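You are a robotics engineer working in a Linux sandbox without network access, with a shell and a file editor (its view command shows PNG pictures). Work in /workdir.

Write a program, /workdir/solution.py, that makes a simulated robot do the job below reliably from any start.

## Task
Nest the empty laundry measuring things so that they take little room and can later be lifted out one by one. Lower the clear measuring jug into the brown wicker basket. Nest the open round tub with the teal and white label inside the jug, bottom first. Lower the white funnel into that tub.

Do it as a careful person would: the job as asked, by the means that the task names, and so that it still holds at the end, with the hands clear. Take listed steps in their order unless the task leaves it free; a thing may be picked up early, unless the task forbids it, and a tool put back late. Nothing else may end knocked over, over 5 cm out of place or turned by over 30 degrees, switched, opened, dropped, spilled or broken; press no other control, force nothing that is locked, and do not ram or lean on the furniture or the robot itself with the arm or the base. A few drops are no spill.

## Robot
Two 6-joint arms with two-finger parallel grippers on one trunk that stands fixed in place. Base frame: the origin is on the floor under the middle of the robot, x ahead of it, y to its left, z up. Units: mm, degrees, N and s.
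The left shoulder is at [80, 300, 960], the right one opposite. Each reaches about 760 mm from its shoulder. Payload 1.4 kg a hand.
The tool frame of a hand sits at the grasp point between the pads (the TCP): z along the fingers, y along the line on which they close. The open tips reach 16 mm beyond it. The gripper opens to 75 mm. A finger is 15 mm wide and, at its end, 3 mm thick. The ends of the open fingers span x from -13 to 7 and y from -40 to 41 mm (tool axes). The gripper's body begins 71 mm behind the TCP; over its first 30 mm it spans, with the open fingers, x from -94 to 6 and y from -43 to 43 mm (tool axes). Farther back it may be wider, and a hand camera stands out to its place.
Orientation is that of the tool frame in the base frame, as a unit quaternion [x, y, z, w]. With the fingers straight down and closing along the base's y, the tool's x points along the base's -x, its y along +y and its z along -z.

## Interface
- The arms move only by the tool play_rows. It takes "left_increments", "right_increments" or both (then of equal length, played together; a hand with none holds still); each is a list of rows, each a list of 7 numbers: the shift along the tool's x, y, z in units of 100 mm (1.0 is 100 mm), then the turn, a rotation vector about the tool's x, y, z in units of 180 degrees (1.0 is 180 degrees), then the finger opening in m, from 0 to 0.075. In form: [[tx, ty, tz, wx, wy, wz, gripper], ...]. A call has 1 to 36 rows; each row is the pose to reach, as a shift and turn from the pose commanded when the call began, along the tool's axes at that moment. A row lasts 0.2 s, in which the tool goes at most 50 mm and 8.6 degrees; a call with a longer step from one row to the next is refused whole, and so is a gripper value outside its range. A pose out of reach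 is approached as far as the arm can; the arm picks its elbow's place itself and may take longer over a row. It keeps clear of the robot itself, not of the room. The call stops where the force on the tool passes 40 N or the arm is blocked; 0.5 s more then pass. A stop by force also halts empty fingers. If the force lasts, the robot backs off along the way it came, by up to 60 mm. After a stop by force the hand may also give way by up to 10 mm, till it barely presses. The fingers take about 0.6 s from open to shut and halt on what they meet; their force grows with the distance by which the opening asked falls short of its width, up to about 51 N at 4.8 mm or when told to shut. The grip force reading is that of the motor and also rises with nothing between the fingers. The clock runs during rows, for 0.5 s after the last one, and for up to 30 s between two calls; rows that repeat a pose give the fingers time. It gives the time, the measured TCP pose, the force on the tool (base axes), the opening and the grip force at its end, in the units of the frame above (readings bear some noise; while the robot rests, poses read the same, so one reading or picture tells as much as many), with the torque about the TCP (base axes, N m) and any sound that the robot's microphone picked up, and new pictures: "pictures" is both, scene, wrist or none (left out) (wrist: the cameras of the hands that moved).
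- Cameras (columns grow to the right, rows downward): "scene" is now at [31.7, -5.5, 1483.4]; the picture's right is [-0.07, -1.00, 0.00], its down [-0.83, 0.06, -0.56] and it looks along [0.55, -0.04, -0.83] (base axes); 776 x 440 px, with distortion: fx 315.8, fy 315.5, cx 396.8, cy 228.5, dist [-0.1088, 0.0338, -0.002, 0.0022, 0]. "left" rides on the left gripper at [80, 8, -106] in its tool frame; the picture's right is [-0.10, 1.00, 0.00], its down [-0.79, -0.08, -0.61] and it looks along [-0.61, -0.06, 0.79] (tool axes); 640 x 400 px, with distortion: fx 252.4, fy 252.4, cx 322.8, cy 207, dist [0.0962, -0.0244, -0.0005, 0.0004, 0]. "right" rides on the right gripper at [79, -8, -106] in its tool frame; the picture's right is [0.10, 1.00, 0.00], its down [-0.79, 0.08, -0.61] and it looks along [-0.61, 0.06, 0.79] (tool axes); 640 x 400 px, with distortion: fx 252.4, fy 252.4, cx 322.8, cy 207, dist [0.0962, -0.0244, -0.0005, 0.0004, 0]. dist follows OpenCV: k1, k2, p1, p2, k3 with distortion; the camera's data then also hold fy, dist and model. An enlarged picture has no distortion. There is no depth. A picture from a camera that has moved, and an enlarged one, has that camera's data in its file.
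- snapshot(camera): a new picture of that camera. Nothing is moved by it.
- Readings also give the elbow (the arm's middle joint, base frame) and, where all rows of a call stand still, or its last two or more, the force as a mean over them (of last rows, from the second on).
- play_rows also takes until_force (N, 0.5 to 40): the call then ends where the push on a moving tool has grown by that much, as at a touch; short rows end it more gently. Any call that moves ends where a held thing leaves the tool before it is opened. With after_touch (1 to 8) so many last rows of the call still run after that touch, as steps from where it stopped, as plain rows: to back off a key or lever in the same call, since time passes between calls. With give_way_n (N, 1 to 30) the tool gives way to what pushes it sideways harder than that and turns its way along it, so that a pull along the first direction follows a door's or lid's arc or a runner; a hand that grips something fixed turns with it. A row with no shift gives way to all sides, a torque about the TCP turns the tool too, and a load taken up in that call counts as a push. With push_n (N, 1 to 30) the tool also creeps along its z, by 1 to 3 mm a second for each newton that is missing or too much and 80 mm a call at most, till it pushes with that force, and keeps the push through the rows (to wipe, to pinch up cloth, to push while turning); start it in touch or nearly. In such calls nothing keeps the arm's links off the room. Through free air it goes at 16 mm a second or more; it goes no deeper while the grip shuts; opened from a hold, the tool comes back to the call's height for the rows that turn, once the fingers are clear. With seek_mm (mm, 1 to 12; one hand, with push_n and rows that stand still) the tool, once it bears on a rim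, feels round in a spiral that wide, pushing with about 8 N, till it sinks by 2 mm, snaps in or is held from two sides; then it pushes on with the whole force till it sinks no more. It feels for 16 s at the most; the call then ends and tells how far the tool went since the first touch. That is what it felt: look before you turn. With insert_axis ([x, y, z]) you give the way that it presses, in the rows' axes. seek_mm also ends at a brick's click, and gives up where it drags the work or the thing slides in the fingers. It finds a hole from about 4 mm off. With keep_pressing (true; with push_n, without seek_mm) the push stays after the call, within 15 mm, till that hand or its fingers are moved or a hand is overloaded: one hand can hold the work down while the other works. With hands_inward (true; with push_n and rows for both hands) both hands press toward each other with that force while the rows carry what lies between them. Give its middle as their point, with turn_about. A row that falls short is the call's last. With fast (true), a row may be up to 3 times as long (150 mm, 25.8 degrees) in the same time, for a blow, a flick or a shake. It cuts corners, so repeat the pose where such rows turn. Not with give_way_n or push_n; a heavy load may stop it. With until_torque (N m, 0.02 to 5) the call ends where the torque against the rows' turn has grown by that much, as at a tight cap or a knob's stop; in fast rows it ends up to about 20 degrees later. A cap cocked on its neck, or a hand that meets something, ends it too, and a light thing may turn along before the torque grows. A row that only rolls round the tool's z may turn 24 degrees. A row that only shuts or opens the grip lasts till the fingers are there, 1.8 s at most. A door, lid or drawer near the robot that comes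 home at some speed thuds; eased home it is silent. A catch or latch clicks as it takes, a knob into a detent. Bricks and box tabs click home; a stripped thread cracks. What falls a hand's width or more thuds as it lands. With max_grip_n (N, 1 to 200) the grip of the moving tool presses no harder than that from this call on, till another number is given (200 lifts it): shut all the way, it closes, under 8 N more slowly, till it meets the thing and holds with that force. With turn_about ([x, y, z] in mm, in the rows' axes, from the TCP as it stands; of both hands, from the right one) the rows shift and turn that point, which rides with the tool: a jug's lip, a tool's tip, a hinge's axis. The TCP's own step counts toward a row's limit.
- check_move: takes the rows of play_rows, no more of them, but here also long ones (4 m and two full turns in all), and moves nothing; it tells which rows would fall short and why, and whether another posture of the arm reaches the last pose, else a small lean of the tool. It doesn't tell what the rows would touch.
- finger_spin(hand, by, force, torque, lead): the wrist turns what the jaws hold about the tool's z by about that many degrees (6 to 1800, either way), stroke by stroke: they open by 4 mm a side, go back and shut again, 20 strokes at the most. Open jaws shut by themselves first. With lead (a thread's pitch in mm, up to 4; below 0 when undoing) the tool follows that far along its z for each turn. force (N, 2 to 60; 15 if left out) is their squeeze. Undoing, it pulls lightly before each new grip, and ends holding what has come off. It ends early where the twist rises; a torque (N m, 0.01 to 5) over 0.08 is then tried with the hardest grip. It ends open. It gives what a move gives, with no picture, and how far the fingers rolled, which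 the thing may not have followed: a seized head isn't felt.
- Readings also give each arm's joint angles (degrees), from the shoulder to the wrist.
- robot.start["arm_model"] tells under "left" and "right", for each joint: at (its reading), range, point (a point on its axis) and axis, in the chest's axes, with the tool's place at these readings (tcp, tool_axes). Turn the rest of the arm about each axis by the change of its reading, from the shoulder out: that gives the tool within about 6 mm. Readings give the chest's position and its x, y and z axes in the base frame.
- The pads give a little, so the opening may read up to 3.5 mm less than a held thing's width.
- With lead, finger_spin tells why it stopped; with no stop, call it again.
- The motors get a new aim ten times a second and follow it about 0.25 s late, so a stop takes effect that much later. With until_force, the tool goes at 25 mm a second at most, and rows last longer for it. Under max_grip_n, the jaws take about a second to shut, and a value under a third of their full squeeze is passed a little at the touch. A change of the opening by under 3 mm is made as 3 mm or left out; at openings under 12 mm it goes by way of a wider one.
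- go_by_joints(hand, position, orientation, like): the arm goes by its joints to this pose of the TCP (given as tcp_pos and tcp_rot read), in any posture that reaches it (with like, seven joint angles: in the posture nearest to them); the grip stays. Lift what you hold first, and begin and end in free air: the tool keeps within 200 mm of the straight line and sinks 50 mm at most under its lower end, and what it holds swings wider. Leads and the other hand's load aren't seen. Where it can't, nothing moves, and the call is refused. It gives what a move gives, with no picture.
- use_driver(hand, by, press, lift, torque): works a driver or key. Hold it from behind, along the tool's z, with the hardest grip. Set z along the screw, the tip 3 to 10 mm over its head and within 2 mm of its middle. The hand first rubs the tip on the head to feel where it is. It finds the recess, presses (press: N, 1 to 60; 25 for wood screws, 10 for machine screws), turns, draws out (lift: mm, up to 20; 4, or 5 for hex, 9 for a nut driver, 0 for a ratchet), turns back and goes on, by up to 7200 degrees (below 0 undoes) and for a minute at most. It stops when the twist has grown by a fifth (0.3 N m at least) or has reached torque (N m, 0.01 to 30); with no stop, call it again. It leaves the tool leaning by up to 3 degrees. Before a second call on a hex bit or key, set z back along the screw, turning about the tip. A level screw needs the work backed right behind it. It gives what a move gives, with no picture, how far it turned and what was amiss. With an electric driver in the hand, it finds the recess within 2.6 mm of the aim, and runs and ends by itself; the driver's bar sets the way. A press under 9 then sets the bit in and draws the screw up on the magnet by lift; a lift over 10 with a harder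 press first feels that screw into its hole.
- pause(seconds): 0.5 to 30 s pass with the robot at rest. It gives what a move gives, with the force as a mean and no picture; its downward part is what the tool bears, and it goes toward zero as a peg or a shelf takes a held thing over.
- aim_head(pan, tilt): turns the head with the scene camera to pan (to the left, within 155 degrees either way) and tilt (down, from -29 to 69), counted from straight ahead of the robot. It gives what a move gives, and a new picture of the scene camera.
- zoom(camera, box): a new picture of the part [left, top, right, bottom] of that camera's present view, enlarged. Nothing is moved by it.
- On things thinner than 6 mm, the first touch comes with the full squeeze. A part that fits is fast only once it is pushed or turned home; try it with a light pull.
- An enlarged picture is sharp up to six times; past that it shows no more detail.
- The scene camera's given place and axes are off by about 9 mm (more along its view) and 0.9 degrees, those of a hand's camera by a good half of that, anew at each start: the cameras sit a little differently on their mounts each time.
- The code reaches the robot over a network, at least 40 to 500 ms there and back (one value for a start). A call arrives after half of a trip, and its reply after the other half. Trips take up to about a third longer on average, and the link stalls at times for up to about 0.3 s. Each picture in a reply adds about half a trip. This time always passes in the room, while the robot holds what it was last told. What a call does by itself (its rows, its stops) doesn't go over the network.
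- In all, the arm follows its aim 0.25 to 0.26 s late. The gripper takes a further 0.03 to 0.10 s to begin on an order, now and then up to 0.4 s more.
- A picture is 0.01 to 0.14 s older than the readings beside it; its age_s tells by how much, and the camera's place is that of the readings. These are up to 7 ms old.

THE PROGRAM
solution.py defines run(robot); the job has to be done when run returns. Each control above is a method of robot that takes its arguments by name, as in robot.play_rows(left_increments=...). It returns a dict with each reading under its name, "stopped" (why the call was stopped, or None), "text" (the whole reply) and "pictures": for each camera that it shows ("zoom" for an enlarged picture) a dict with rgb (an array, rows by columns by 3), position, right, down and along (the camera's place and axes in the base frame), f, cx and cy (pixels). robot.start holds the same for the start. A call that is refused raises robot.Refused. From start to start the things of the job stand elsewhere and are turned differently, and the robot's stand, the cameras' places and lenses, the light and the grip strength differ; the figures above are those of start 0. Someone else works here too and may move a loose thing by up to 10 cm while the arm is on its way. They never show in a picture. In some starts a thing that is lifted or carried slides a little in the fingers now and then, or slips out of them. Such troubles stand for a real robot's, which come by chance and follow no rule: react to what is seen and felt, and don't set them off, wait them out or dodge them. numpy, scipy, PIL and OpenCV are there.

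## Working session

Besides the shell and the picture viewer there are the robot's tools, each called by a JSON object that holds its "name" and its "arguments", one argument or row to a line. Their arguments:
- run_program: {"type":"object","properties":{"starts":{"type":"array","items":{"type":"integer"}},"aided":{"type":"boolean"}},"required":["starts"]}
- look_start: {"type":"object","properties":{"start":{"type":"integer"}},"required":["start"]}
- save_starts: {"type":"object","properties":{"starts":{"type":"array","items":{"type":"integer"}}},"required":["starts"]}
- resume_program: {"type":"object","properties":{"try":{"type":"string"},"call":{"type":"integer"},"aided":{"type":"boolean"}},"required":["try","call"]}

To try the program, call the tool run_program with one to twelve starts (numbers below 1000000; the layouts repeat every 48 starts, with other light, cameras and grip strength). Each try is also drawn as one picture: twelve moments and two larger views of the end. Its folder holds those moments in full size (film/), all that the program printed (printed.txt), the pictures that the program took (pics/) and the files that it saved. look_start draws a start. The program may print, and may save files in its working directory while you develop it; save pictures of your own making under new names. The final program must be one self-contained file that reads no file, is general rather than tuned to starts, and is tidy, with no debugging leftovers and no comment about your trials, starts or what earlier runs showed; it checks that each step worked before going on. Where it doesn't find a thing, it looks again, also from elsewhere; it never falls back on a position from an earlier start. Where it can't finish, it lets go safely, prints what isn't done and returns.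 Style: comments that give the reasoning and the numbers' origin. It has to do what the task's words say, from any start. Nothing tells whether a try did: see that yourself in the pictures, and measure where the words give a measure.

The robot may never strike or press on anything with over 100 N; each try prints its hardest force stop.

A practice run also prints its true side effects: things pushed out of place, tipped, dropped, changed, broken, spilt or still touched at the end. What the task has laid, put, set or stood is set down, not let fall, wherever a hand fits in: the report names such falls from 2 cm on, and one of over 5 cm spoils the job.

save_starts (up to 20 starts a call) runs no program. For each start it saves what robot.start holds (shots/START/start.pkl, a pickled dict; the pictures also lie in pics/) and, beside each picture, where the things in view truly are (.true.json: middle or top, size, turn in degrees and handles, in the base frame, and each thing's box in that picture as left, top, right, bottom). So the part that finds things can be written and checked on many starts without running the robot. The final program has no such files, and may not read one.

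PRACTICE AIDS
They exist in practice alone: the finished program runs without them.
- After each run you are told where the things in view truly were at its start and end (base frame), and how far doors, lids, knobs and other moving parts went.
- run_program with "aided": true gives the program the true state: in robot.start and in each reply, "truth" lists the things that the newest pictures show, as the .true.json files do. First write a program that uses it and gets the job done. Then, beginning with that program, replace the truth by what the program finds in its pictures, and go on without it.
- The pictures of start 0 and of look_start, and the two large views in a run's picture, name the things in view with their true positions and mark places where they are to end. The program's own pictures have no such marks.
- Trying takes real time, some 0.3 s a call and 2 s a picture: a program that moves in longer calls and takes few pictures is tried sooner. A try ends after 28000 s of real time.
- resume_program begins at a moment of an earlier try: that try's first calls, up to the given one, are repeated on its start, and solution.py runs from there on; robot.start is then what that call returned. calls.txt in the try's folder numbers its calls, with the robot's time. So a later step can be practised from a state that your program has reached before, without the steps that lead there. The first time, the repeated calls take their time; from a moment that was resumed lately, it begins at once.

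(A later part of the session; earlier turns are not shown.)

```bash
cd /workdir; cat > dev/base.py <<'E'
import pickle
import numpy as np
from scipy.spatial.transform import Rotation as Rot, Slerp
DOWN=np.diag([-1.,1,-1])
BASE={'left':np.array([60.,300]),'right':np.array([60.,-300])}
def ori(head,pitch): return Rot.from_euler('ZY',[head,-pitch],degrees=True).as_matrix()@DOWN
class Dev:
    def __init__(s,robot):
        s.r=robot; s.last=robot.start; s.grip={'left':.075,'right':.075}; s.n=0; s.truth={}; s.note(robot.start)
    def note(s,rep):
        for t in rep.get('truth') or []:
            if isinstance(t,dict): s.truth[t['name']]=t
        if 'left_tcp_pos' in rep or 'right_tcp_pos' in rep: s.last={**s.last,**rep}
        return rep
    def pose(s,h): return np.array(s.last[h+'_tcp_pos']),Rot.from_quat(s.last[h+'_tcp_rot']).as_matrix()
    def rows(s,h,p,R,n=None,step=35):
        p0,R0=s.pose(h); d=R0.T@(np.array(p)-p0); w=Rot.from_matrix(R0.T@R).as_rotvec(degrees=True)
        n=n or max(2,int(np.ceil(max(np.linalg.norm(d)/step,np.linalg.norm(w)/7))))
        return [[*(d*k/n/100).tolist(),*(w*k/n/180).tolist(),s.grip[h]] for k in range(1,n+1)]
    def go(s,h,p,R,step=35,**kw):
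        rep=s.note(s.r.play_rows(**{h+'_increments':s.rows(h,p,R,step=step)},**kw))
        p1,R1=s.pose(h)
        print(h,'go',np.round(p),'err',np.round(p1-p,1),np.round(Rot.from_matrix(R1@R.T).as_rotvec(degrees=True),1),'F',rep[h+'_force'],rep['stopped'])
        return rep
    def setgrip(s,h,g,**kw):
        s.grip[h]=g
        rep=s.note(s.r.play_rows(**{h+'_increments':[[0,0,0,0,0,0,g]]*2},**kw))
        print(h,'grip',g,rep[h+'_opening'],rep[h+'_gripper_force']); return rep
    def save(s,tag,rep):
        s.note(rep); s.n+=1
        pickle.dump({'rep':rep,'last':{k:v for k,v in s.last.items() if k!='pictures'},'truth':dict(s.truth)},open(f'{s.n:03d}_{tag}.pkl','wb')); return rep
    def snap(s,cam,tag): return s.save(tag,s.r.snapshot(camera=cam))
    def proj(s,pic,P):
        d=np.array(P)-pic['position']; x=d@pic['right']/(d@pic['along']); y=d@pic['down']/(d@pic['along'])
        k=pic.get('dist',[0,0]); r=x*x+y*y; g=1+k[0]*r+k[1]*r*r
        return pic['cx']+pic['f']*x*g,pic['cy']+pic['f']*y*g
    def zoom(s,cam,pic,P,half,tag):
        u,v=s.proj(pic,P); H,W=pic['rgb'].shape[:2]
        box=[int(max(0,u-half)),int(max(0,v-half)),int(min(W,u+half)),int(min(H,v+half))]
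        return s.save(tag,s.r.zoom(camera=cam,box=box))
E
cat > dev/exp1.py <<'E'
def run(robot):
    D=Dev(robot)
    print(robot.start.get('truth'))
    for h,sg in (('left',1),('right',-1)):
        p,R=D.pose(h)
        D.go(h,p+[0,0,90],ori(0,10))
        a=np.radians(30*sg)
        D.go(h,[*(BASE[h]+170*np.array([np.cos(a),np.sin(a)])),960],ori(30*sg,10))
    rep=D.save('scene',robot.aim_head(pan=0,tilt=55)); print(rep['text']); print(rep.keys())
    pic=rep['pictures']['scene']
    T=D.truth
    for n,half in (('measuring jug',55),('funnel',35),('empty stain powder tub',45),('wicker basket',100)):
        rep=D.zoom('scene',pic,T[n]['centre'],half,'z_'+n.split()[-1])
    print(rep['text']); print({k:(v.shape if hasattr(v,'shape') else v) for k,v in rep['pictures']['zoom'].items()})
    for h,n,top in (('right','measuring jug',895),('right','funnel',835),('left','empty stain powder tub',875)):
        c=np.array(T[n]['centre']); d=c[:2]-BASE[h]; head=np.degrees(np.arctan2(d[1],d[0])); u=d/np.linalg.norm(d)
        for back,dz,pitch in ((100,110,10),(30,60,25),(0,30,30)):
            D.go(h,[*(c[:2]-back*u),max(top+dz,930 if back==100 else 0)],ori(head,pitch))
            rep=D.snap(h,'w_'+n.split()[-1])
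            print(D.last[h+'_joint angles'])
        D.zoom(h,rep['pictures'][h],c,120,'wz_'+n.split()[-1])
        p,R=D.pose(h)
        D.zoom('scene',pic,p+[0,0,50],70,'hand')
        D.go(h,[*(c[:2]-100*u),1000],ori(head,15))
    # side view of a hand
    D.go('right',[400,-150,1100],Rot.from_euler('x',-0,degrees=True).as_matrix()@ori(45,45))
    R=np.array([[0,1,0],[.55,0,-.83],[0,0,0]],float); z=np.array([.83,0,.55]); z=np.array([0,1.,0]); y=np.array([.64,0,-.77]); x=np.cross(y,z)
    for sgn in (1,-1):
        R=np.c_[sgn*x,sgn*y,z]
        try:
            D.note(robot.go_by_joints(hand='right',position=[330,0,1130],orientation=Rot.from_matrix(R).as_quat().tolist()))
            print(D.last['right_joint angles'])
            D.zoom('scene',pic,[330,-70,1130],120,'side'); break
        except robot.Refused as e: print(e)
E
cat dev/base.py dev/exp1.py > solution.py
```

```text
(no output)
```

{"name": "run_program", "arguments": {
  "starts": [0],
  "aided": true
}}

```text
start 0: the program ran to its end; ended at 32 s after 40 calls; force stops 0; side effects: none; picture: runs/005_start0/film.png
truly, at the start (base frame, mm): measuring jug middle [464.0, -292.0, 822.0], turned 149.0 degrees; wicker basket middle [467.0, 22.0, 815.0], turned 96.0 degrees; empty stain powder tub middle [513.0, 313.0, 813.0], turned -12.0 degrees; funnel middle [579.0, -550.0, 792.0], turned 86.0 degrees; top left built-in cupboard drawer middle [559.0, 313.0, 556.0], slid to 0.0 (shut 0.0, open 353.0)
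truly, at the end (base frame, mm): measuring jug middle [464.0, -292.0, 822.0], turned 149.0 degrees; wicker basket middle [467.0, 22.0, 815.0], turned 96.0 degrees; empty stain powder tub middle [513.0, 313.0, 813.0], turned -12.0 degrees
truly, parts that move: top left built-in cupboard drawer slides from 0 (shut) to 353 (open) mm: 0 at the start, 0 to 0 on the way, 0 at the end
_ft_torque: [-0.08, 0.01, -0.07]
right_opening: 75.0
right_gripper_force: 0.0
right_joint angles: [-29.8, -22.6, 0.0, 125.2, 66.4, 89.9, 0.5]
right_elbow: [-11.0, -259.0, 1203.9]
chest position: [-0.0, 0.0, 959.8]
chest axes: [[1.0, 0.0, 0.0], [0.0, 1.0, 0.0], [0.0, 0.0, 1.0]]
head pan, tilt: [0.0, 54.9]
dict_keys(['stopped', 'text', 't', 'left_tcp_pos', 'left_tcp_rot', 'left_force', 'left_ft_torque', 'left_opening', 'left_gripper_force', 'left_joint angles', 'left_elbow', 'right_tcp_pos', 'right_tcp_rot', 'right_force', 'right_ft_torque', 'right_opening', 'right_gripper_force', 'right_joint angles', 'right_elbow', 'chest position', 'chest axes', 'head pan, tilt', 'truth', 'pictures'])
2.15 times; it has an f, cx and cy of its own
{'position': (3,), 'right': (3,), 'down': (3,), 'along': (3,), 'f': 679.9, 'cx': 410.7, 'cy': 194.5, 'age_s': 0.038, 'rgb': (443, 776, 3)}
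right go [ 364. -294. 1005.] err [-4.1 -0.7 -0.1] [ 0.4  0.2 -0.4] F [-4.8, -1.0, -4.7] None
[0.8, 7.0, 0.0, 90.6, 72.7, 89.6, 0.1]
right go [ 434. -293.  955.] err [2.9 0.2 5.4] [ 0.5 -0.4 -0.1] F [-1.4, -0.5, 2.3] None
[1.0, 9.3, 0.0, 100.0, 45.3, 89.6, 0.1]
right go [ 464. -292.  925.] err [-1.3  1.5 -1.1] [ 0.  -0.3  0.2] F [-1.4, -0.7, 2.6] None
[1.4, 12.3, 0.0, 106.2, 31.3, 90.0, 0.1]
right go [ 364. -294. 1000.] err [ 0.9  1.1 -8. ] [-0.3  1.4  0.4] F [0.6, 0.2, -2.6] None
right go [ 489. -507.  945.] err [0.5 1.1 6.4] [ 0.  -0.9  0.6] F [9.6, -3.7, 3.2] None
[-25.7, 54.7, 0.0, 29.8, 84.5, 89.5, -0.5]
right go [ 552. -537.  895.] err [ 0.9 -1.2  2.2] [-0.2 -0.4  0.2] F [-2.6, 1.0, 0.9] None
[-25.8, 53.5, 0.0, 46.5, 54.5, 89.9, -0.2]
right go [ 579. -550.  865.] err [-1.7 -0.5  3. ] [ 0.2 -0.  -0.3] F [-3.1, 2.1, 0.7] None
[-25.8, 56.9, 0.0, 48.3, 45.0, 90.1, 0.2]
right go [ 489. -507. 1000.] err [  3.4  -1.3 -19.2] [ 0.1  0.6 -0.5] F [-5.5, 2.2, -1.5] None
left go [413. 310. 985.] err [-2.7  2.2  0.2] [-0.4  0.1  0.5] F [-8.0, 0.2, -4.2] None
[-2.2, 17.9, 0.0, 81.8, 70.4, 89.6, 0.0]
left go [483. 312. 935.] err [ 2.4 -1.1  3.2] [-0.2 -0.5 -0.3] F [3.9, 0.1, 3.3] None
[-1.6, 20.4, 0.0, 91.0, 43.1, 89.7, -0.1]
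left go [513. 313. 905.] err [-0.3 -0.2 -2. ] [0.  0.1 0. ] F [4.5, -0.6, 1.1] None
[-1.6, 24.2, 0.0, 95.1, 30.8, 90.0, 0.0]
left go [ 413.  310. 1000.] err [-0.5 -1.4 -8.6] [ 0.   1.3 -0.3] F [2.4, 0.5, -1.6] None
right go [ 400 -150 1100] err [-0.3 -1.3 -5.9] [-0.5  0.4 -0.2] F [1.1, -0.8, -1.5] None
it found no way there; nothing moved
[23.6, -1.5, 0.0, 119.8, -29.1, 24.4, 50.2]
```

```bash
cd /workdir/runs/005_start0; ls . pics; head -c 1500 printed.txt; cat > /workdir/dev/mont.py <<'E'
import sys,pickle,numpy as np
from PIL import Image,ImageDraw
def load(f):
    if f.endswith('.pkl'):
        d=pickle.load(open(f,'rb')); return Image.fromarray(list(d['rep']['pictures'].values())[0]['rgb'])
    return Image.open(f).convert('RGB')
cols=int(sys.argv[1]); w=int(sys.argv[2]); fs=sys.argv[3:]
ims=[load(f) for f in fs]; ims=[i.resize((w,int(i.height*w/i.width)),Image.LANCZOS) for i in ims]
h=max(i.height for i in ims); W=Image.new('RGB',(w*cols,h*((len(ims)+cols-1)//cols)))
for k,i in enumerate(ims):
    ImageDraw.Draw(i).text((3,3),'/'.join(fs[k].split('/')[-3:]),fill=(255,0,0)); W.paste(i,(w*(k%cols),h*(k//cols)))
W.save('/tmp/m.png')
E
python3 /workdir/dev/mont.py 2 776 001*.pkl 002*.pkl 003*.pkl 004*.pkl
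```

```text
.:
001_scene.pkl
002_z_jug.pkl
003_z_funnel.pkl
004_z_tub.pkl
005_z_basket.pkl
006_w_jug.pkl
007_w_jug.pkl
008_w_jug.pkl
009_wz_jug.pkl
010_hand.pkl
011_w_funnel.pkl
012_w_funnel.pkl
013_w_funnel.pkl
014_wz_funnel.pkl
015_hand.pkl
016_w_tub.pkl
017_w_tub.pkl
018_w_tub.pkl
019_wz_tub.pkl
020_hand.pkl
021_side.pkl
calls.txt
film
film.png
pics
printed.txt
solution.py

pics:
000_left.json
000_left.png
000_right.json
000_right.png
000_scene.json
000_scene.png
006_scene.json
006_scene.png
007_zoom.json
007_zoom.png
008_zoom.json
008_zoom.png
009_zoom.json
009_zoom.png
010_zoom.json
010_zoom.png
012_right.json
012_right.png
014_right.json
014_right.png
016_right.json
016_right.png
018_zoom.json
018_zoom.png
019_zoom.json
019_zoom.png
022_right.json
022_right.png
025_right.json
025_right.png
027_right.json
027_right.png
028_zoom.json
028_zoom.png
029_zoom.json
029_zoom.png
033_left.json
033_left.png
035_left.json
035_left.png
037_left.json
037_left.png
038_zoom.json
038_zoom.png
039_zoom.json
039_zoom.png
045_zoom.json
045_zoom.png
[{'name': 'measuring jug', 'centre': [464.0, -292.0, 822.0], 'size': [173.0, 120.0, 145.0], 'yaw': 149.0, 'tilt': 0, 'foot_top_z': [750.0, 895.0], 'handles': [[395.0, -250.0, 830.0]]}, {'name': 'wicker basket', 'centre': [467.0, 22.0, 815.0], 'size': [360.0, 250.0, 130.0], 'yaw': 96.0, 'tilt': 0, 'foot_top_z': [750.0, 880.0]}, {'name': 'empty stain powder tub', 'centre': [513.0, 313.0, 813.0], 'size': [104.0, 104.0, 125.0], 'yaw': -12.0, 'tilt': 0, 'foot_top_z': [750.0, 875.0]}, {'name': 'funnel', 'centre': [579.0, -550.0, 792.0], 'size': [90.0, 75.0, 85.0], 'yaw': 86.0, 'tilt': 0, 'foot_top_z': [750.0, 835.0]}, {'name': 'top left built-in cupboard drawer', 'centre': [559.0, 313.0, 556.0], 'handles': [[381.0, 313.0, 574.0]], 'moves': 'slides',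 'axis': [-1.0, 0.0, 0.0], 'now': 0.0, 'shut_open': [0.0, 353.0]}]
left go [398. 301. 975.] err [-1.2 -0.8 -4.2] [-0.2  0.5 -0.1] F [-3.5, 0.2, -3.5] None
left go [207. 385. 960.] err [3.6 0.4 4.6] [ 0.7 -0.9  0.2] F [-0.3, 1.0, 2.0] None
right go [ 305. -300.  974.] err [-0.4 -0.1 -5.2] [-0.1  0.7  0.1] F [-2.0, 1.8, -3.1] None
right go [ 207. -385.  960.] err [ 3.6 -0.8  4.8] [-0.3 -1.1 -0.3] F [2.3, 0.2, 2.3] None
t: 7.0
left_tcp_pos: [210.6, 385.4, 964.4]
left_tcp_rot: [-0.259, 0.961, 0.027, 0.093]
left_force: [1.4, 0.6, 1.6]
left_ft_torque: [0.05, -0.01, 0.02]
left_opening: 75.0
left_gripper_force: 0.1
left_joint angles: [-29.4, -22.7, 0.0, 125.3, 66.4, 90.4, 0.8]
left_elbow: [-11.0, 260.2, 1203.0]
right_tcp_pos: [210.7, -385.8, 964
```

View /tmp/m.png

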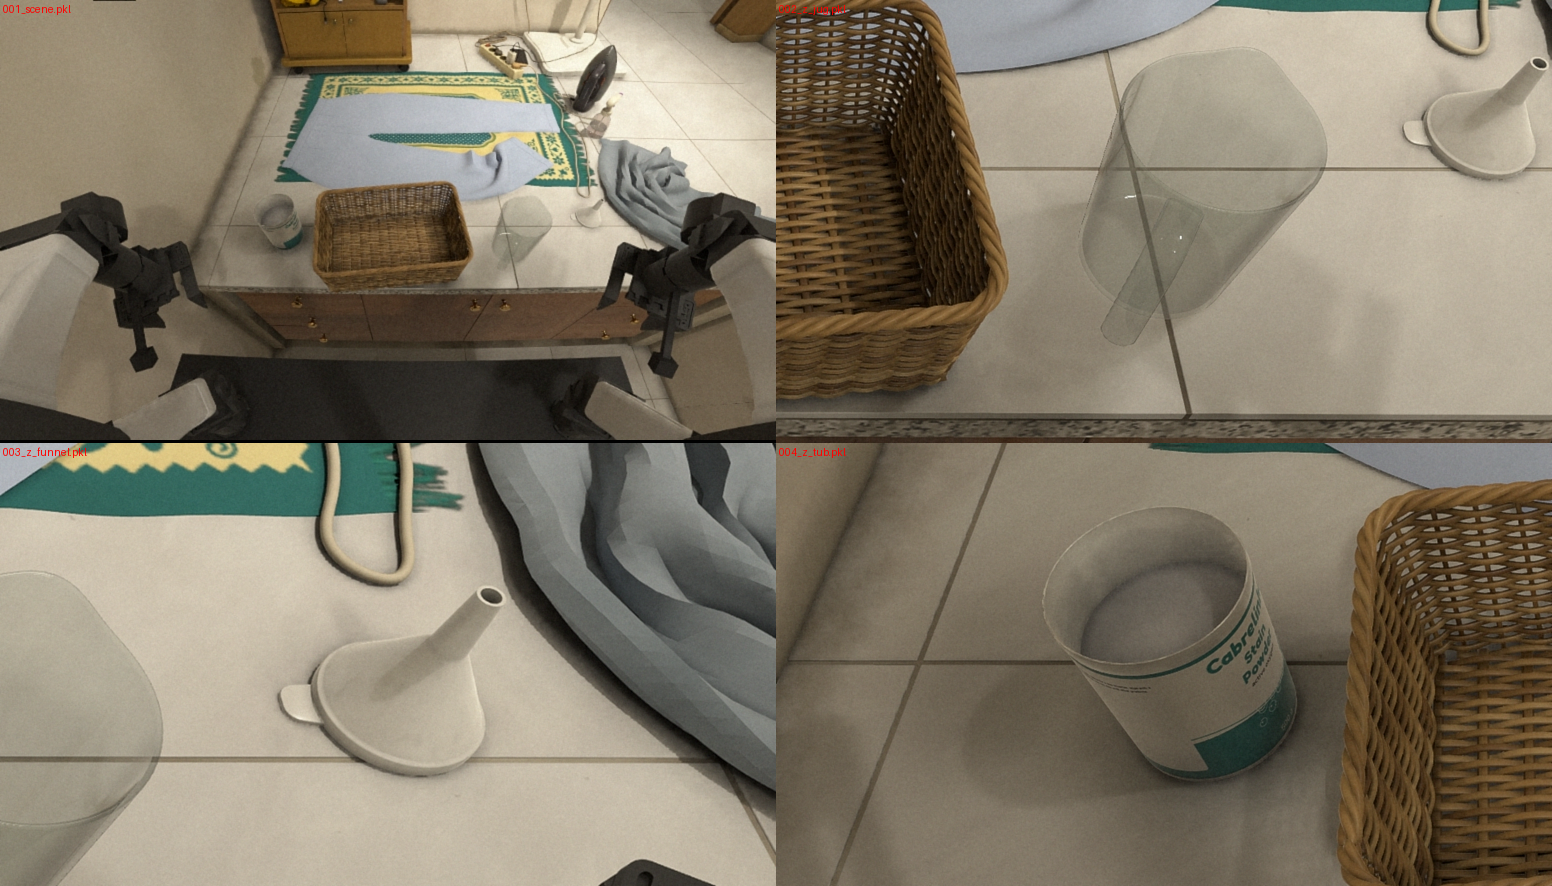

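```bash
cd /workdir/runs/005_start0; python3 /workdir/dev/mont.py 3 600 006*.pkl 007*.pkl 008*.pkl 011*.pkl 012*.pkl 013*.pkl 016*.pkl 017*.pkl 018*.pkl; cp /tmp/m.png /tmp/m1.png;  python3 /workdir/dev/mont.py 2 776 009*.pkl 010*.pkl 020*.pkl 021*.pkl
```

```text
(no output)
```

View /tmp/m1.png

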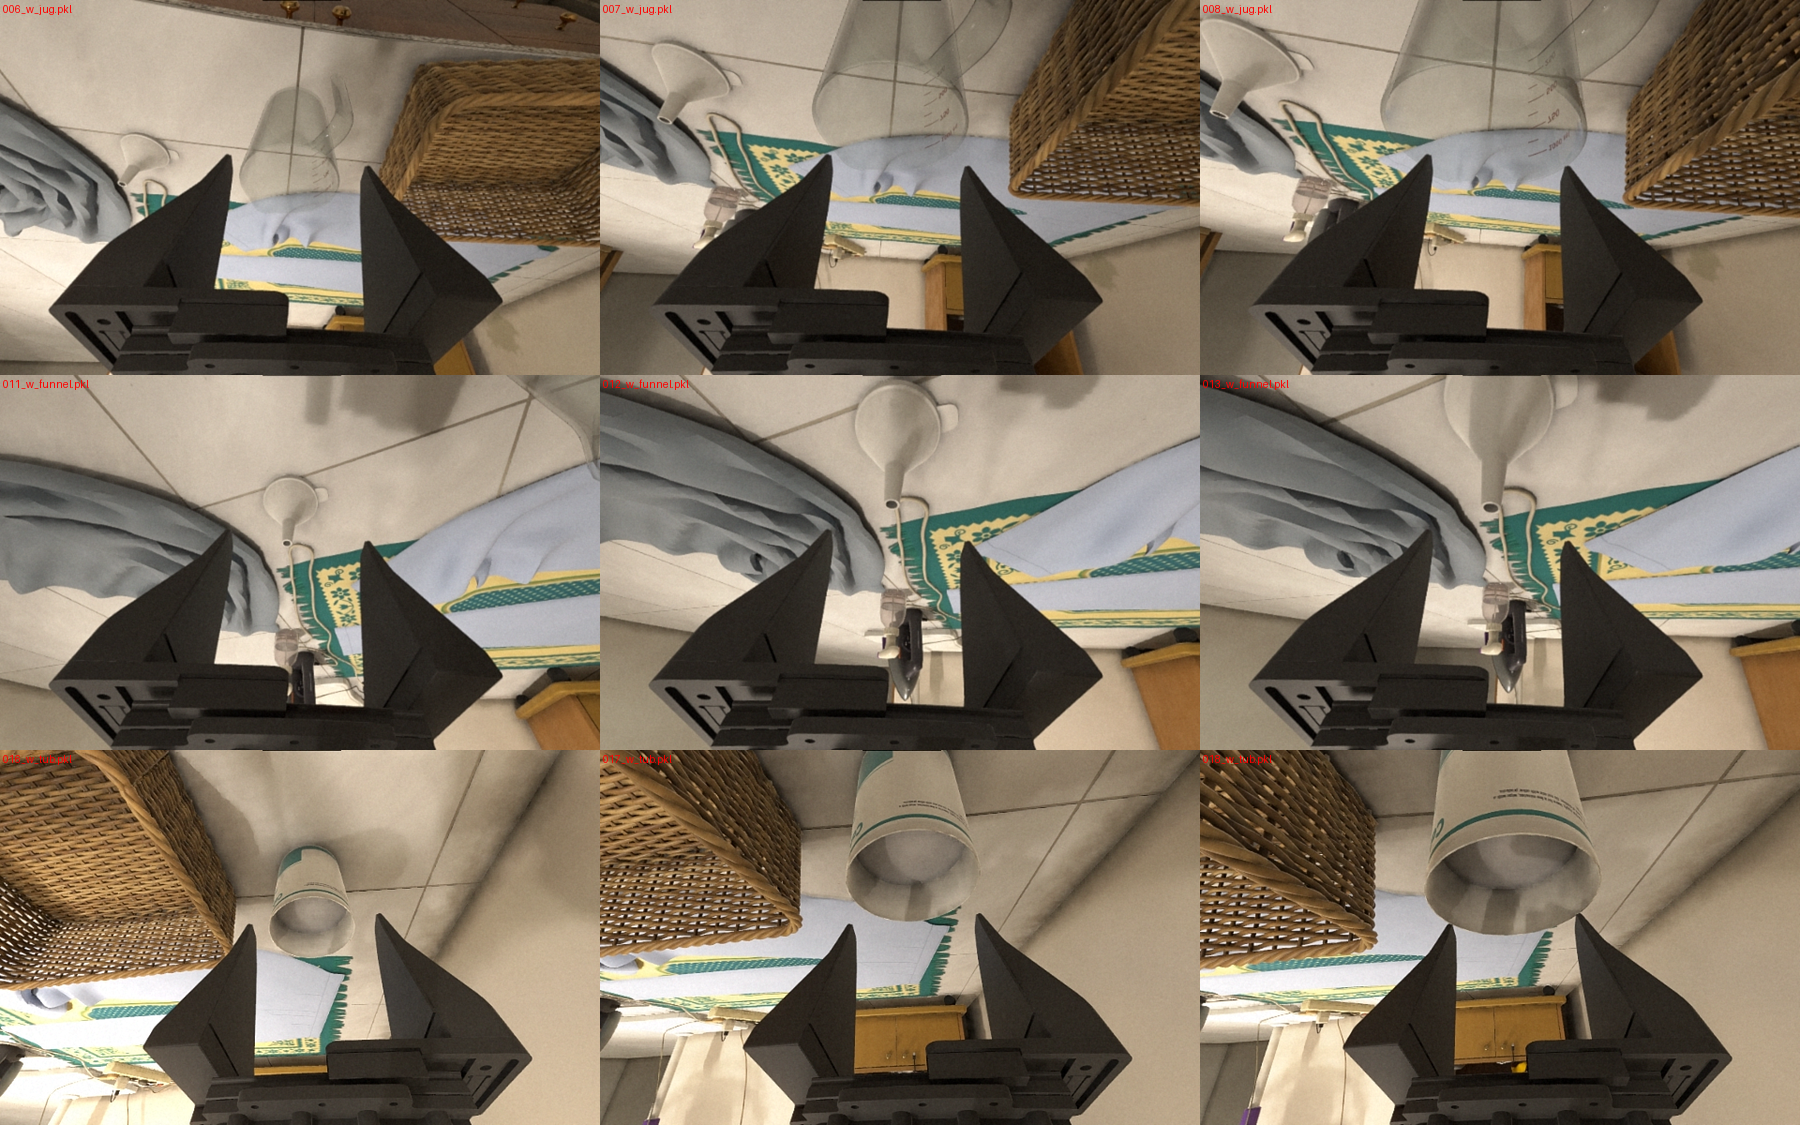

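View /tmp/m.png

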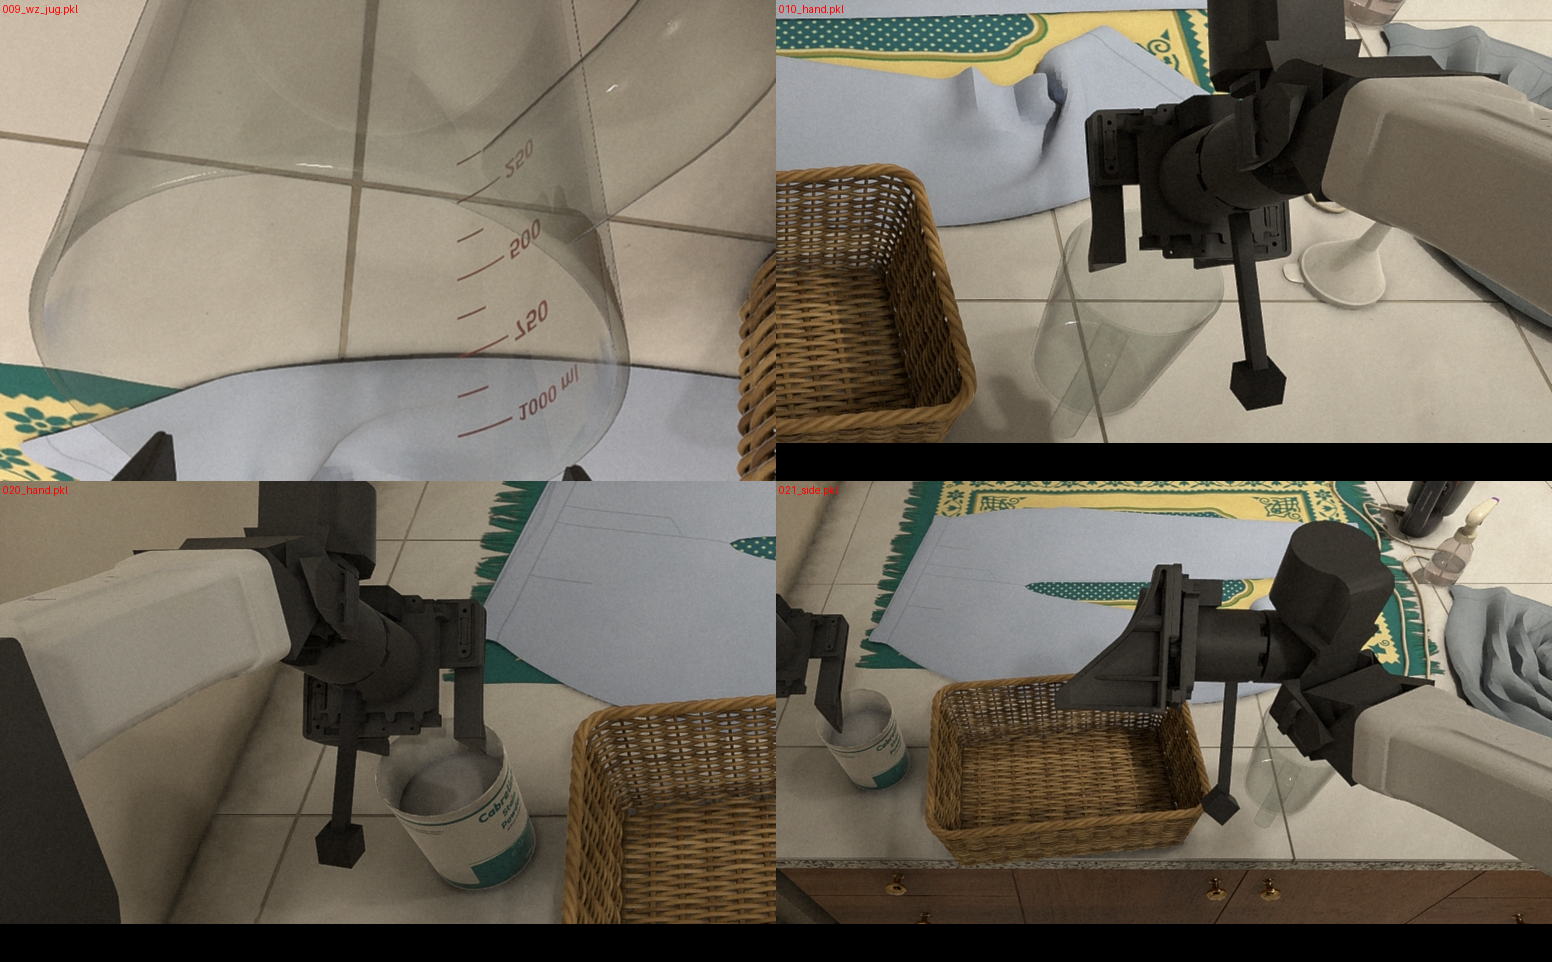

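```bash
cd /workdir; cat > dev/ov.py <<'E'
import sys,pickle,numpy as np,cv2
from scipy.spatial.transform import Rotation as Rot
def proj(pic,P):
    d=np.array(P,float)-pic['position']; z=d@pic['along']; x=d@pic['right']/z; y=d@pic['down']/z
    k=pic.get('dist',[0,0,0,0]); r=x*x+y*y; g=1+k[0]*r+k[1]*r*r
    xd=x*g+2*k[2]*x*y+k[3]*(r+2*x*x); yd=y*g+k[2]*(r+2*y*y)+2*k[3]*x*y
    return np.stack([pic['cx']+pic['f']*xd,pic['cy']+pic.get('fy',pic['f'])*yd],-1)
def circ(c,r,z,n=90):
    a=np.linspace(0,2*np.pi,n); return np.c_[c[0]+r*np.cos(a),c[1]+r*np.sin(a),np.full(n,z)]
def draw(im,pic,P,col=(255,0,0),S=1):
    cv2.polylines(im,[np.round((proj(pic,P)*S+(S-1)/2)*16).astype(np.int32)],False,col,1,cv2.LINE_AA,4)
def ld(f):
    d=pickle.load(open(f,'rb')); return d,list(d['rep']['pictures'].values())[0]
def jugaxis(t):
    y=np.radians(t['yaw']); return np.array(t['centre'][:2])-15*np.array([np.cos(y),np.sin(y)])
def funaxis(t):
    y=np.radians(t['yaw']); return np.array(t['centre'][:2])-7.5*np.array([np.cos(y),np.sin(y)])
if __name__=='__main__':
    out=[]
    for f in ['002_z_jug','003_z_funnel','004_z_tub','007_w_jug','012_w_funnel','017_w_tub']:
        d,pic=ld(f'/workdir/runs/005_start0/{f}.pkl'); T=d['truth']; im=pic['rgb'].copy()
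        c=jugaxis(T['measuring jug']); draw(im,pic,circ(c,60,895)); draw(im,pic,circ(c,52,750))
        c=T['empty stain powder tub']['centre']; draw(im,pic,circ(c,52,875)); draw(im,pic,circ(c,48,750))
        c=funaxis(T['funnel']); draw(im,pic,circ(c,37.5,750)); draw(im,pic,circ(c,5,835))
        out.append(cv2.resize(im,(640,400)))
    cv2.imwrite('/tmp/m.png',np.vstack([np.hstack(out[:3]),np.hstack(out[3:])])[...,::-1])
    d,pic=ld('/workdir/runs/005_start0/021_side.pkl'); L=d['last']; p=np.array(L['right_tcp_pos']); R=Rot.from_quat(L['right_tcp_rot']).as_matrix()
    print(p,R)
    S=3; im=cv2.resize(pic['rgb'],None,fx=S,fy=S,interpolation=cv2.INTER_CUBIC); im=(255*(im/255.)**.6).astype(np.uint8)
    yy=38*np.sign((pic['position']-p)@R[:,1])
    for x in range(-100,101,20): draw(im,pic,p+np.array([[x,yy,-140],[x,yy,20]])@R.T,(255,0,0) if x else (0,255,0),S)
    for z in range(-140,21,20): draw(im,pic,p+np.array([[-100,yy,z],[100,yy,z]])@R.T,(255,0,0) if z else (0,255,0),S)
    cv2.imwrite('/tmp/m1.png',im[150:1150,700:1700,::-1])
E
python3 dev/ov.py
```

```text
[ 3.3240e+02 -6.0000e-01  1.1344e+03] [[-0.75873503 -0.65123597  0.01458981]
 [ 0.01458981  0.00540241  0.99987897]
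 [-0.65123597  0.75885606  0.00540241]]/workdir/dev/ov.py:11: RuntimeWarning: invalid value encountered in cast
  cv2.polylines(im,[np.round((proj(pic,P)*S+(S-1)/2)*16).astype(np.int32)],False,col,1,cv2.LINE_AA,4)
```

View /tmp/m.png

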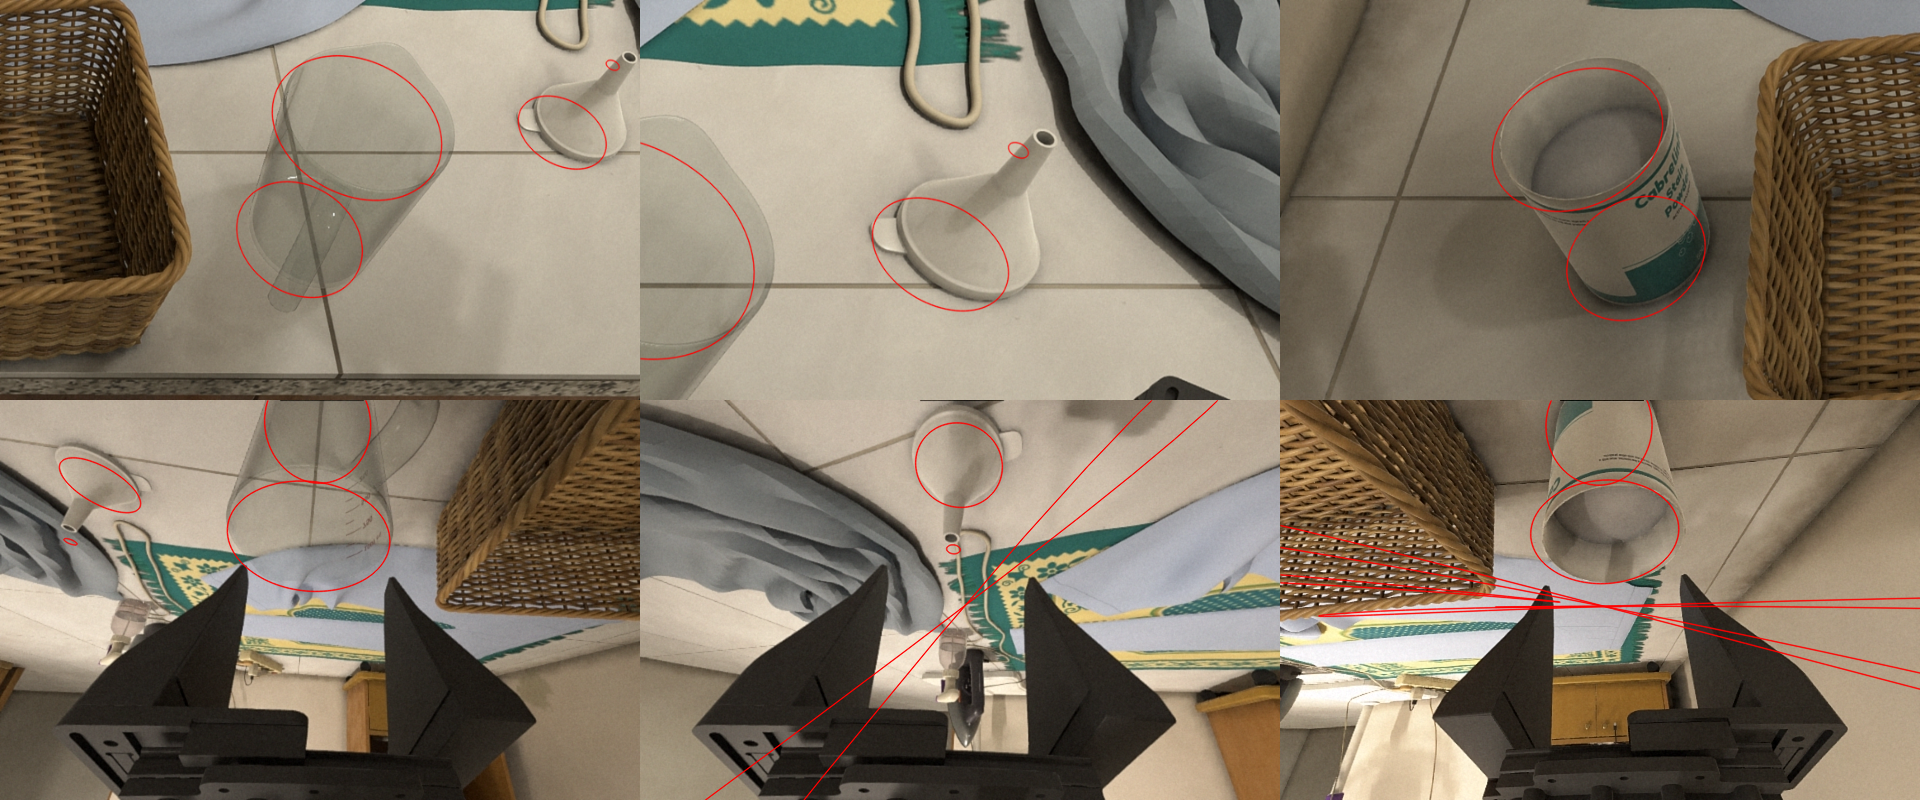

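View /tmp/m1.png

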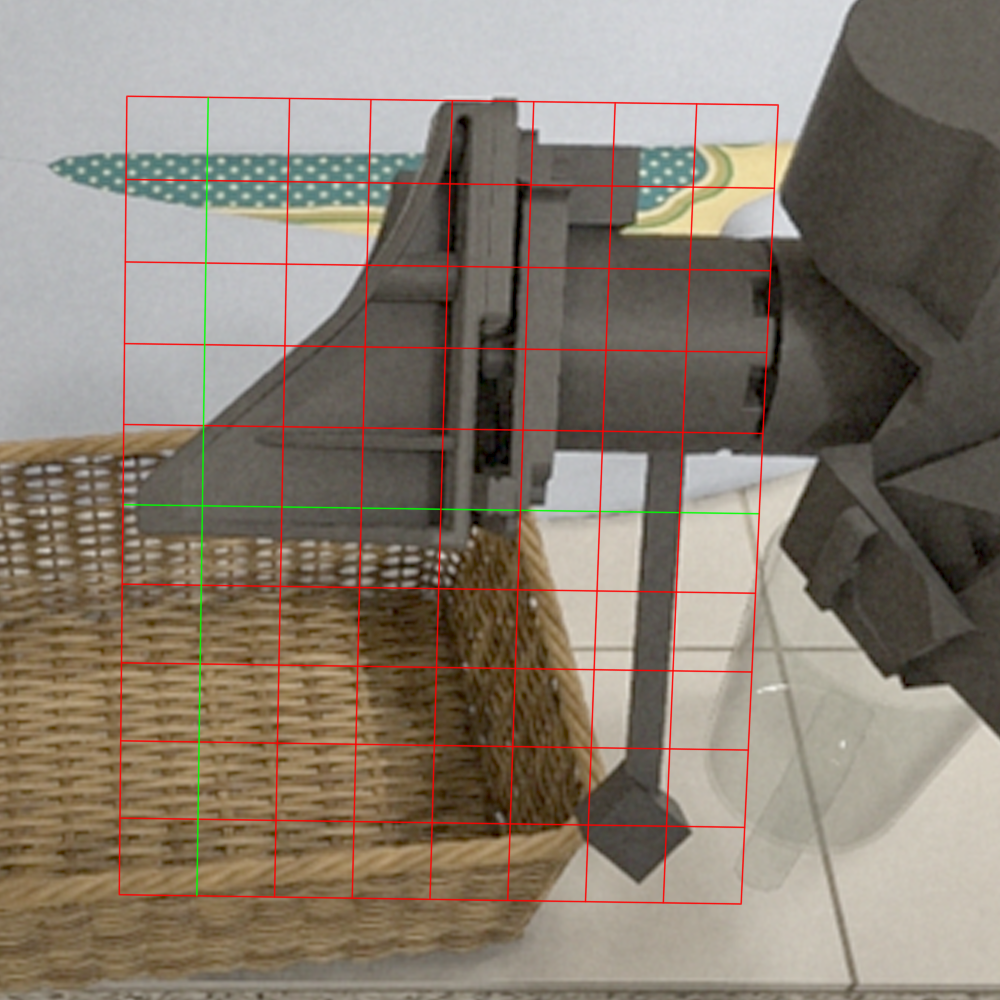

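```bash
cd /workdir; cat > dev/exp2.py <<'E'
def uv(a): return np.array([np.cos(np.radians(a)),np.sin(np.radians(a))])
def headto(h,c): d=np.array(c[:2])-BASE[h]; return np.degrees(np.arctan2(d[1],d[0]))
def wrap(a): return (a+180)%360-180
def run(robot):
    D=Dev(robot); T=D.truth
    def park(h):
        sg=1 if h=='left' else -1
        D.go(h,[*(BASE[h]+170*uv(30*sg)),980],ori(30*sg,15))
    def settle(h,p,R):
        D.go(h,p,R); D.go(h,p,R)
    def show(n): 
        D.note(robot.snapshot(camera='scene')); print('   TRUE',{k:v for k,v in T[n].items() if k not in('size','box')})
    for h in ('left','right'):
        p,R=D.pose(h); D.go(h,p+[0,0,90],ori(0,10)); park(h)
    pic=D.save('scene',robot.aim_head(pan=0,tilt=55))['pictures']['scene']
    B=np.array(T['wicker basket']['centre']); spot=B[:2]+[-10,-50]
    D.zoom('scene',pic,[*spot,900],60,'z_empty')
    J=T['measuring jug']; c=np.array(J['centre'][:2])-15*uv(J['yaw'])
    h='right'; hd=headto(h,c); side=-1
    hd=max([hd+o for o in (0,-15,15,-30,30)],key=lambda a:min(45,abs(wrap(a+90*side-J['yaw'])),abs(wrap(a+90*side-J['yaw']-180))))
    g=c+59*uv(hd+90*side); P=35
    D.grip[h]=.05
    settle(h,[*g,945],ori(hd,P)); D.snap(h,'w_jug_pre')
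    settle(h,[*g,887],ori(hd,P)); D.snap(h,'w_jug_at')
    D.setgrip(h,0); D.snap(h,'w_jug_shut'); show('measuring jug')
    D.go(h,[*g,1045],ori(hd,P)); D.snap(h,'w_jug_held'); show('measuring jug')
    h2=headto(h,spot); g=spot+59*uv(h2+90*side)
    D.go(h,[*g,1045],ori(h2,P)); D.zoom('scene',pic,[*spot,950],80,'z_jug_over')
    D.go(h,[*g,915],ori(h2,P)); show('measuring jug')
    for z in (905,899,893,887,881): 
        D.go(h,[*g,z],ori(h2,P)); show('measuring jug')
    D.setgrip(h,.04); show('measuring jug')
    D.go(h,[*g,960],ori(h2,P)); D.snap(h,'w_jug_placed'); D.go(h,[*(g-100*uv(h2)),1000],ori(h2,20)); D.snap(h,'w_jug_placed'); park(h)
    D.zoom('scene',pic,[*spot,900],60,'z_jug_in')
    J=T['measuring jug']; spot=np.array(J['centre'][:2])-15*uv(J['yaw']); ztop=J['foot_top_z'][1]
    h='left'; c=np.array(T['empty stain powder tub']['centre'][:2]); hd=headto(h,c); side=1; P=30
    D.go(h,[*(c-40*uv(hd)),960],ori(hd,5)); D.snap(h,'w_tub_top')
    g=c+51*uv(hd+90*side); D.grip[h]=.05
    settle(h,[*g,925],ori(hd,P)); D.snap(h,'w_tub_pre')
    settle(h,[*g,872],ori(hd,P))
    D.setgrip(h,0); D.snap(h,'w_tub_shut'); show('empty stain powder tub')
    D.go(h,[*g,1045],ori(hd,P)); D.snap(h,'w_tub_held'); show('empty stain powder tub')
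    h2=headto(h,spot); g=spot+51*uv(h2+90*side)
    settle(h,[*g,1045],ori(h2,P)); D.zoom('scene',pic,[*spot,950],70,'z_tub_over'); D.snap(h,'w_tub_over'); show('empty stain powder tub')
    g=g+spot-T['empty stain powder tub']['centre'][:2]
    for z in (1040,980,930,915,905,897,890,883):
        D.go(h,[*g,z],ori(h2,P)); show('empty stain powder tub'); print('   jug',T['measuring jug']['centre'],T['measuring jug']['tilt'])
    D.zoom('scene',pic,[*spot,900],60,'z_tub_low'); D.snap(h,'w_tub_low')
    D.grip[h]=.012; g=g-5*uv(h2+90*side); D.go(h,[*g,D.pose(h)[0][2]],ori(h2,P)); show('empty stain powder tub')
    D.go(h,[*g,980],ori(h2,P)); D.snap(h,'w_tub_placed');  park(h); show('empty stain powder tub')
    D.zoom('scene',pic,[*spot,900],60,'z_tub_in')
    spot=np.array(T['empty stain powder tub']['centre'][:2])
    h='right'; F=T['funnel']; c=np.array(F['centre'][:2])-7.5*uv(F['yaw']); hd=headto(h,c); D.grip[h]=.05
    settle(h,[*c,890],ori(hd,P)); D.snap(h,'w_fun_pre')
    settle(h,[*c,828],ori(hd,P)); D.snap(h,'w_fun_at')
    D.setgrip(h,0); D.snap(h,'w_fun_shut'); show('funnel')
    D.go(h,[*(c-60*uv(hd)),1010],ori(hd,P+5)); D.snap(h,'w_fun_held'); show('funnel')
    h2=headto(h,spot); g=spot
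    settle(h,[*g,1000],ori(h2,P)); D.zoom('scene',pic,[*spot,950],70,'z_fun_over'); D.snap(h,'w_fun_over'); show('funnel')
    g=g+spot-T['funnel']['centre'][:2]
    for z in (995,930,890,870,860,852,845,838):
        D.go(h,[*g,z],ori(h2,P)); D.snap(h,'w_fun_down'); print('   F',T['funnel'],T['empty stain powder tub']['centre'])
    D.setgrip(h,.025); D.go(h,[*g,980],ori(h2,P));  D.snap(h,'w_fun_placed'); park(h)
    D.zoom('scene',pic,[*spot,900],60,'z_fun_in')
E
cat dev/base.py dev/exp2.py > solution.py
```

```text
(no output)
```

{"name": "run_program", "arguments": {
  "starts": [0],
  "aided": true
}}

```text
start 0: the program ran to its end; ended at 95 s after 121 calls; force stops 0; side effects: none; picture: runs/006_start0/film.png
truly, at the start (base frame, mm): measuring jug middle [464.0, -292.0, 822.0], turned 149.0 degrees; wicker basket middle [467.0, 22.0, 815.0], turned 96.0 degrees; empty stain powder tub middle [513.0, 313.0, 813.0], turned -12.0 degrees; funnel middle [579.0, -550.0, 792.0], turned 86.0 degrees; top left built-in cupboard drawer middle [559.0, 313.0, 556.0], slid to 0.0 (shut 0.0, open 353.0)
truly, at the end (base frame, mm): measuring jug middle [447.0, -82.0, 830.0], turned 156.0 degrees; wicker basket middle [467.0, 22.0, 815.0], turned 96.0 degrees; empty stain powder tub middle [460.0, -89.0, 825.0], turned -74.0 degrees; funnel middle [476.0, -86.0, 823.0], turned 126.0 degrees
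truly, parts that move: top left built-in cupboard drawer slides from 0 (shut) to 353 (open) mm: 0 at the start, 0 to 0 on the way, 0 at the end; top right built-in cupboard drawer slides from 0 (shut) to 353 (open) mm: 0 at the start, 0 to 0 on the way, 0 at the end; spray trigger turns from 0 (shut) to 24 (open) degrees: -0 at the start, -0 to -0 on the way, -0 at the end
 go [ 472.  -81. 1000.] err [ 1.4 -0.6  6.7] [-0.1 -1.   0.1] F [-7.8, -4.3, -5.7] None
right go [ 472.  -81. 1000.] err [0.6 0.3 4.6] [ 0.1 -0.8 -0.2] F [2.4, 0.2, 3.7] None
   TRUE {'name': 'funnel', 'centre': [468.0, -73.0, 974.0], 'yaw': 139.0, 'tilt': 1, 'foot_top_z': [930.0, 1018.0]}
right go [476. -89. 995.] err [-1.8  2.  -0.1] [-0.3  0.3 -0. ] F [-3.0, -1.2, -0.2] None
   F {'name': 'funnel', 'centre': [469.0, -77.0, 966.0], 'size': [90.0, 75.0, 85.0], 'yaw': 139.0, 'tilt': 1, 'foot_top_z': [922.0, 1009.0]} [472.0, -81.0, 825.0]
right go [476. -89. 930.] err [ 6.2 11.7 23.5] [ 3.6 -2.6  0.6] F [2.9, 1.8, 11.9] None
   F {'name': 'funnel', 'centre': [476.0, -65.0, 927.0], 'size': [90.0, 75.0, 85.0], 'yaw': 138.0, 'tilt': 4, 'foot_top_z': [881.0, 972.0]} [470.0, -74.0, 826.0]
right go [476. -89. 890.] err [  8.2   0.4 -12. ] [ 0.6 -1.3 -0.3] F [3.1, 4.2, 0.9] None
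   F {'name': 'funnel', 'centre': [472.0, -82.0, 853.0], 'size': [90.0, 75.0, 85.0], 'yaw': 131.0, 'tilt': 24, 'foot_top_z': [795.0, 912.0]} [459.0, -88.0, 825.0]
right go [476. -89. 870.] err [6.3 1.7 7.7] [ 0.8 -1.9 -0. ] F [-1.9, -0.7, 0.8] None
   F {'name': 'funnel', 'centre': [472.0, -82.0, 853.0], 'size': [90.0, 75.0, 85.0], 'yaw': 131.0, 'tilt': 23, 'foot_top_z': [795.0, 911.0]} [459.0, -88.0, 825.0]
right go [476. -89. 860.] err [ 6.4  0.6 14.5] [ 0.8 -2.2 -0.2] F [3.1, 3.2, 7.7] None
   F {'name': 'funnel', 'centre': [471.0, -82.0, 850.0], 'size': [90.0, 75.0, 85.0], 'yaw': 131.0, 'tilt': 23, 'foot_top_z': [793.0, 908.0]} [459.0, -88.0, 824.0]
right go [476. -89. 852.] err [ 5.3  1.7 11.9] [ 0.8 -2.1 -0.3] F [1.8, 0.3, 9.9] None
   F {'name': 'funnel', 'centre': [471.0, -82.0, 840.0], 'size': [90.0, 75.0, 85.0], 'yaw': 131.0, 'tilt': 23, 'foot_top_z': [783.0, 898.0]} [459.0, -88.0, 824.0]
right go [476. -89. 845.] err [4.9 0.8 2. ] [ 0.6 -1.6 -0.5] F [3.3, 2.0, 9.8] None
   F {'name': 'funnel', 'centre': [472.0, -82.0, 824.0], 'size': [90.0, 75.0, 85.0], 'yaw': 131.0, 'tilt': 23, 'foot_top_z': [766.0, 882.0]} [459.0, -88.0, 824.0]
right go [476. -89. 838.] err [4.3 1.2 7.4] [ 0.5 -1.5 -0.4] F [1.2, 0.9, 10.5] None
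   F {'name': 'funnel', 'centre': [472.0, -82.0, 823.0], 'size': [90.0, 75.0, 85.0], 'yaw': 131.0, 'tilt': 23, 'foot_top_z': [765.0, 881.0]} [459.0, -88.0, 824.0]
right grip 0.025 25.1 0.9
right go [476. -89. 980.] err [-19.7 -10.4 -46.1] [-5.7 11.2  0.6] F [-5.9, -2.8, -2.2] None
right go [ 207. -385.  980.] err [ 0.4  0.9 -0.9] [-0.4 -0.4 -0.6] F [2.8, 0.4, 1.8] None
```

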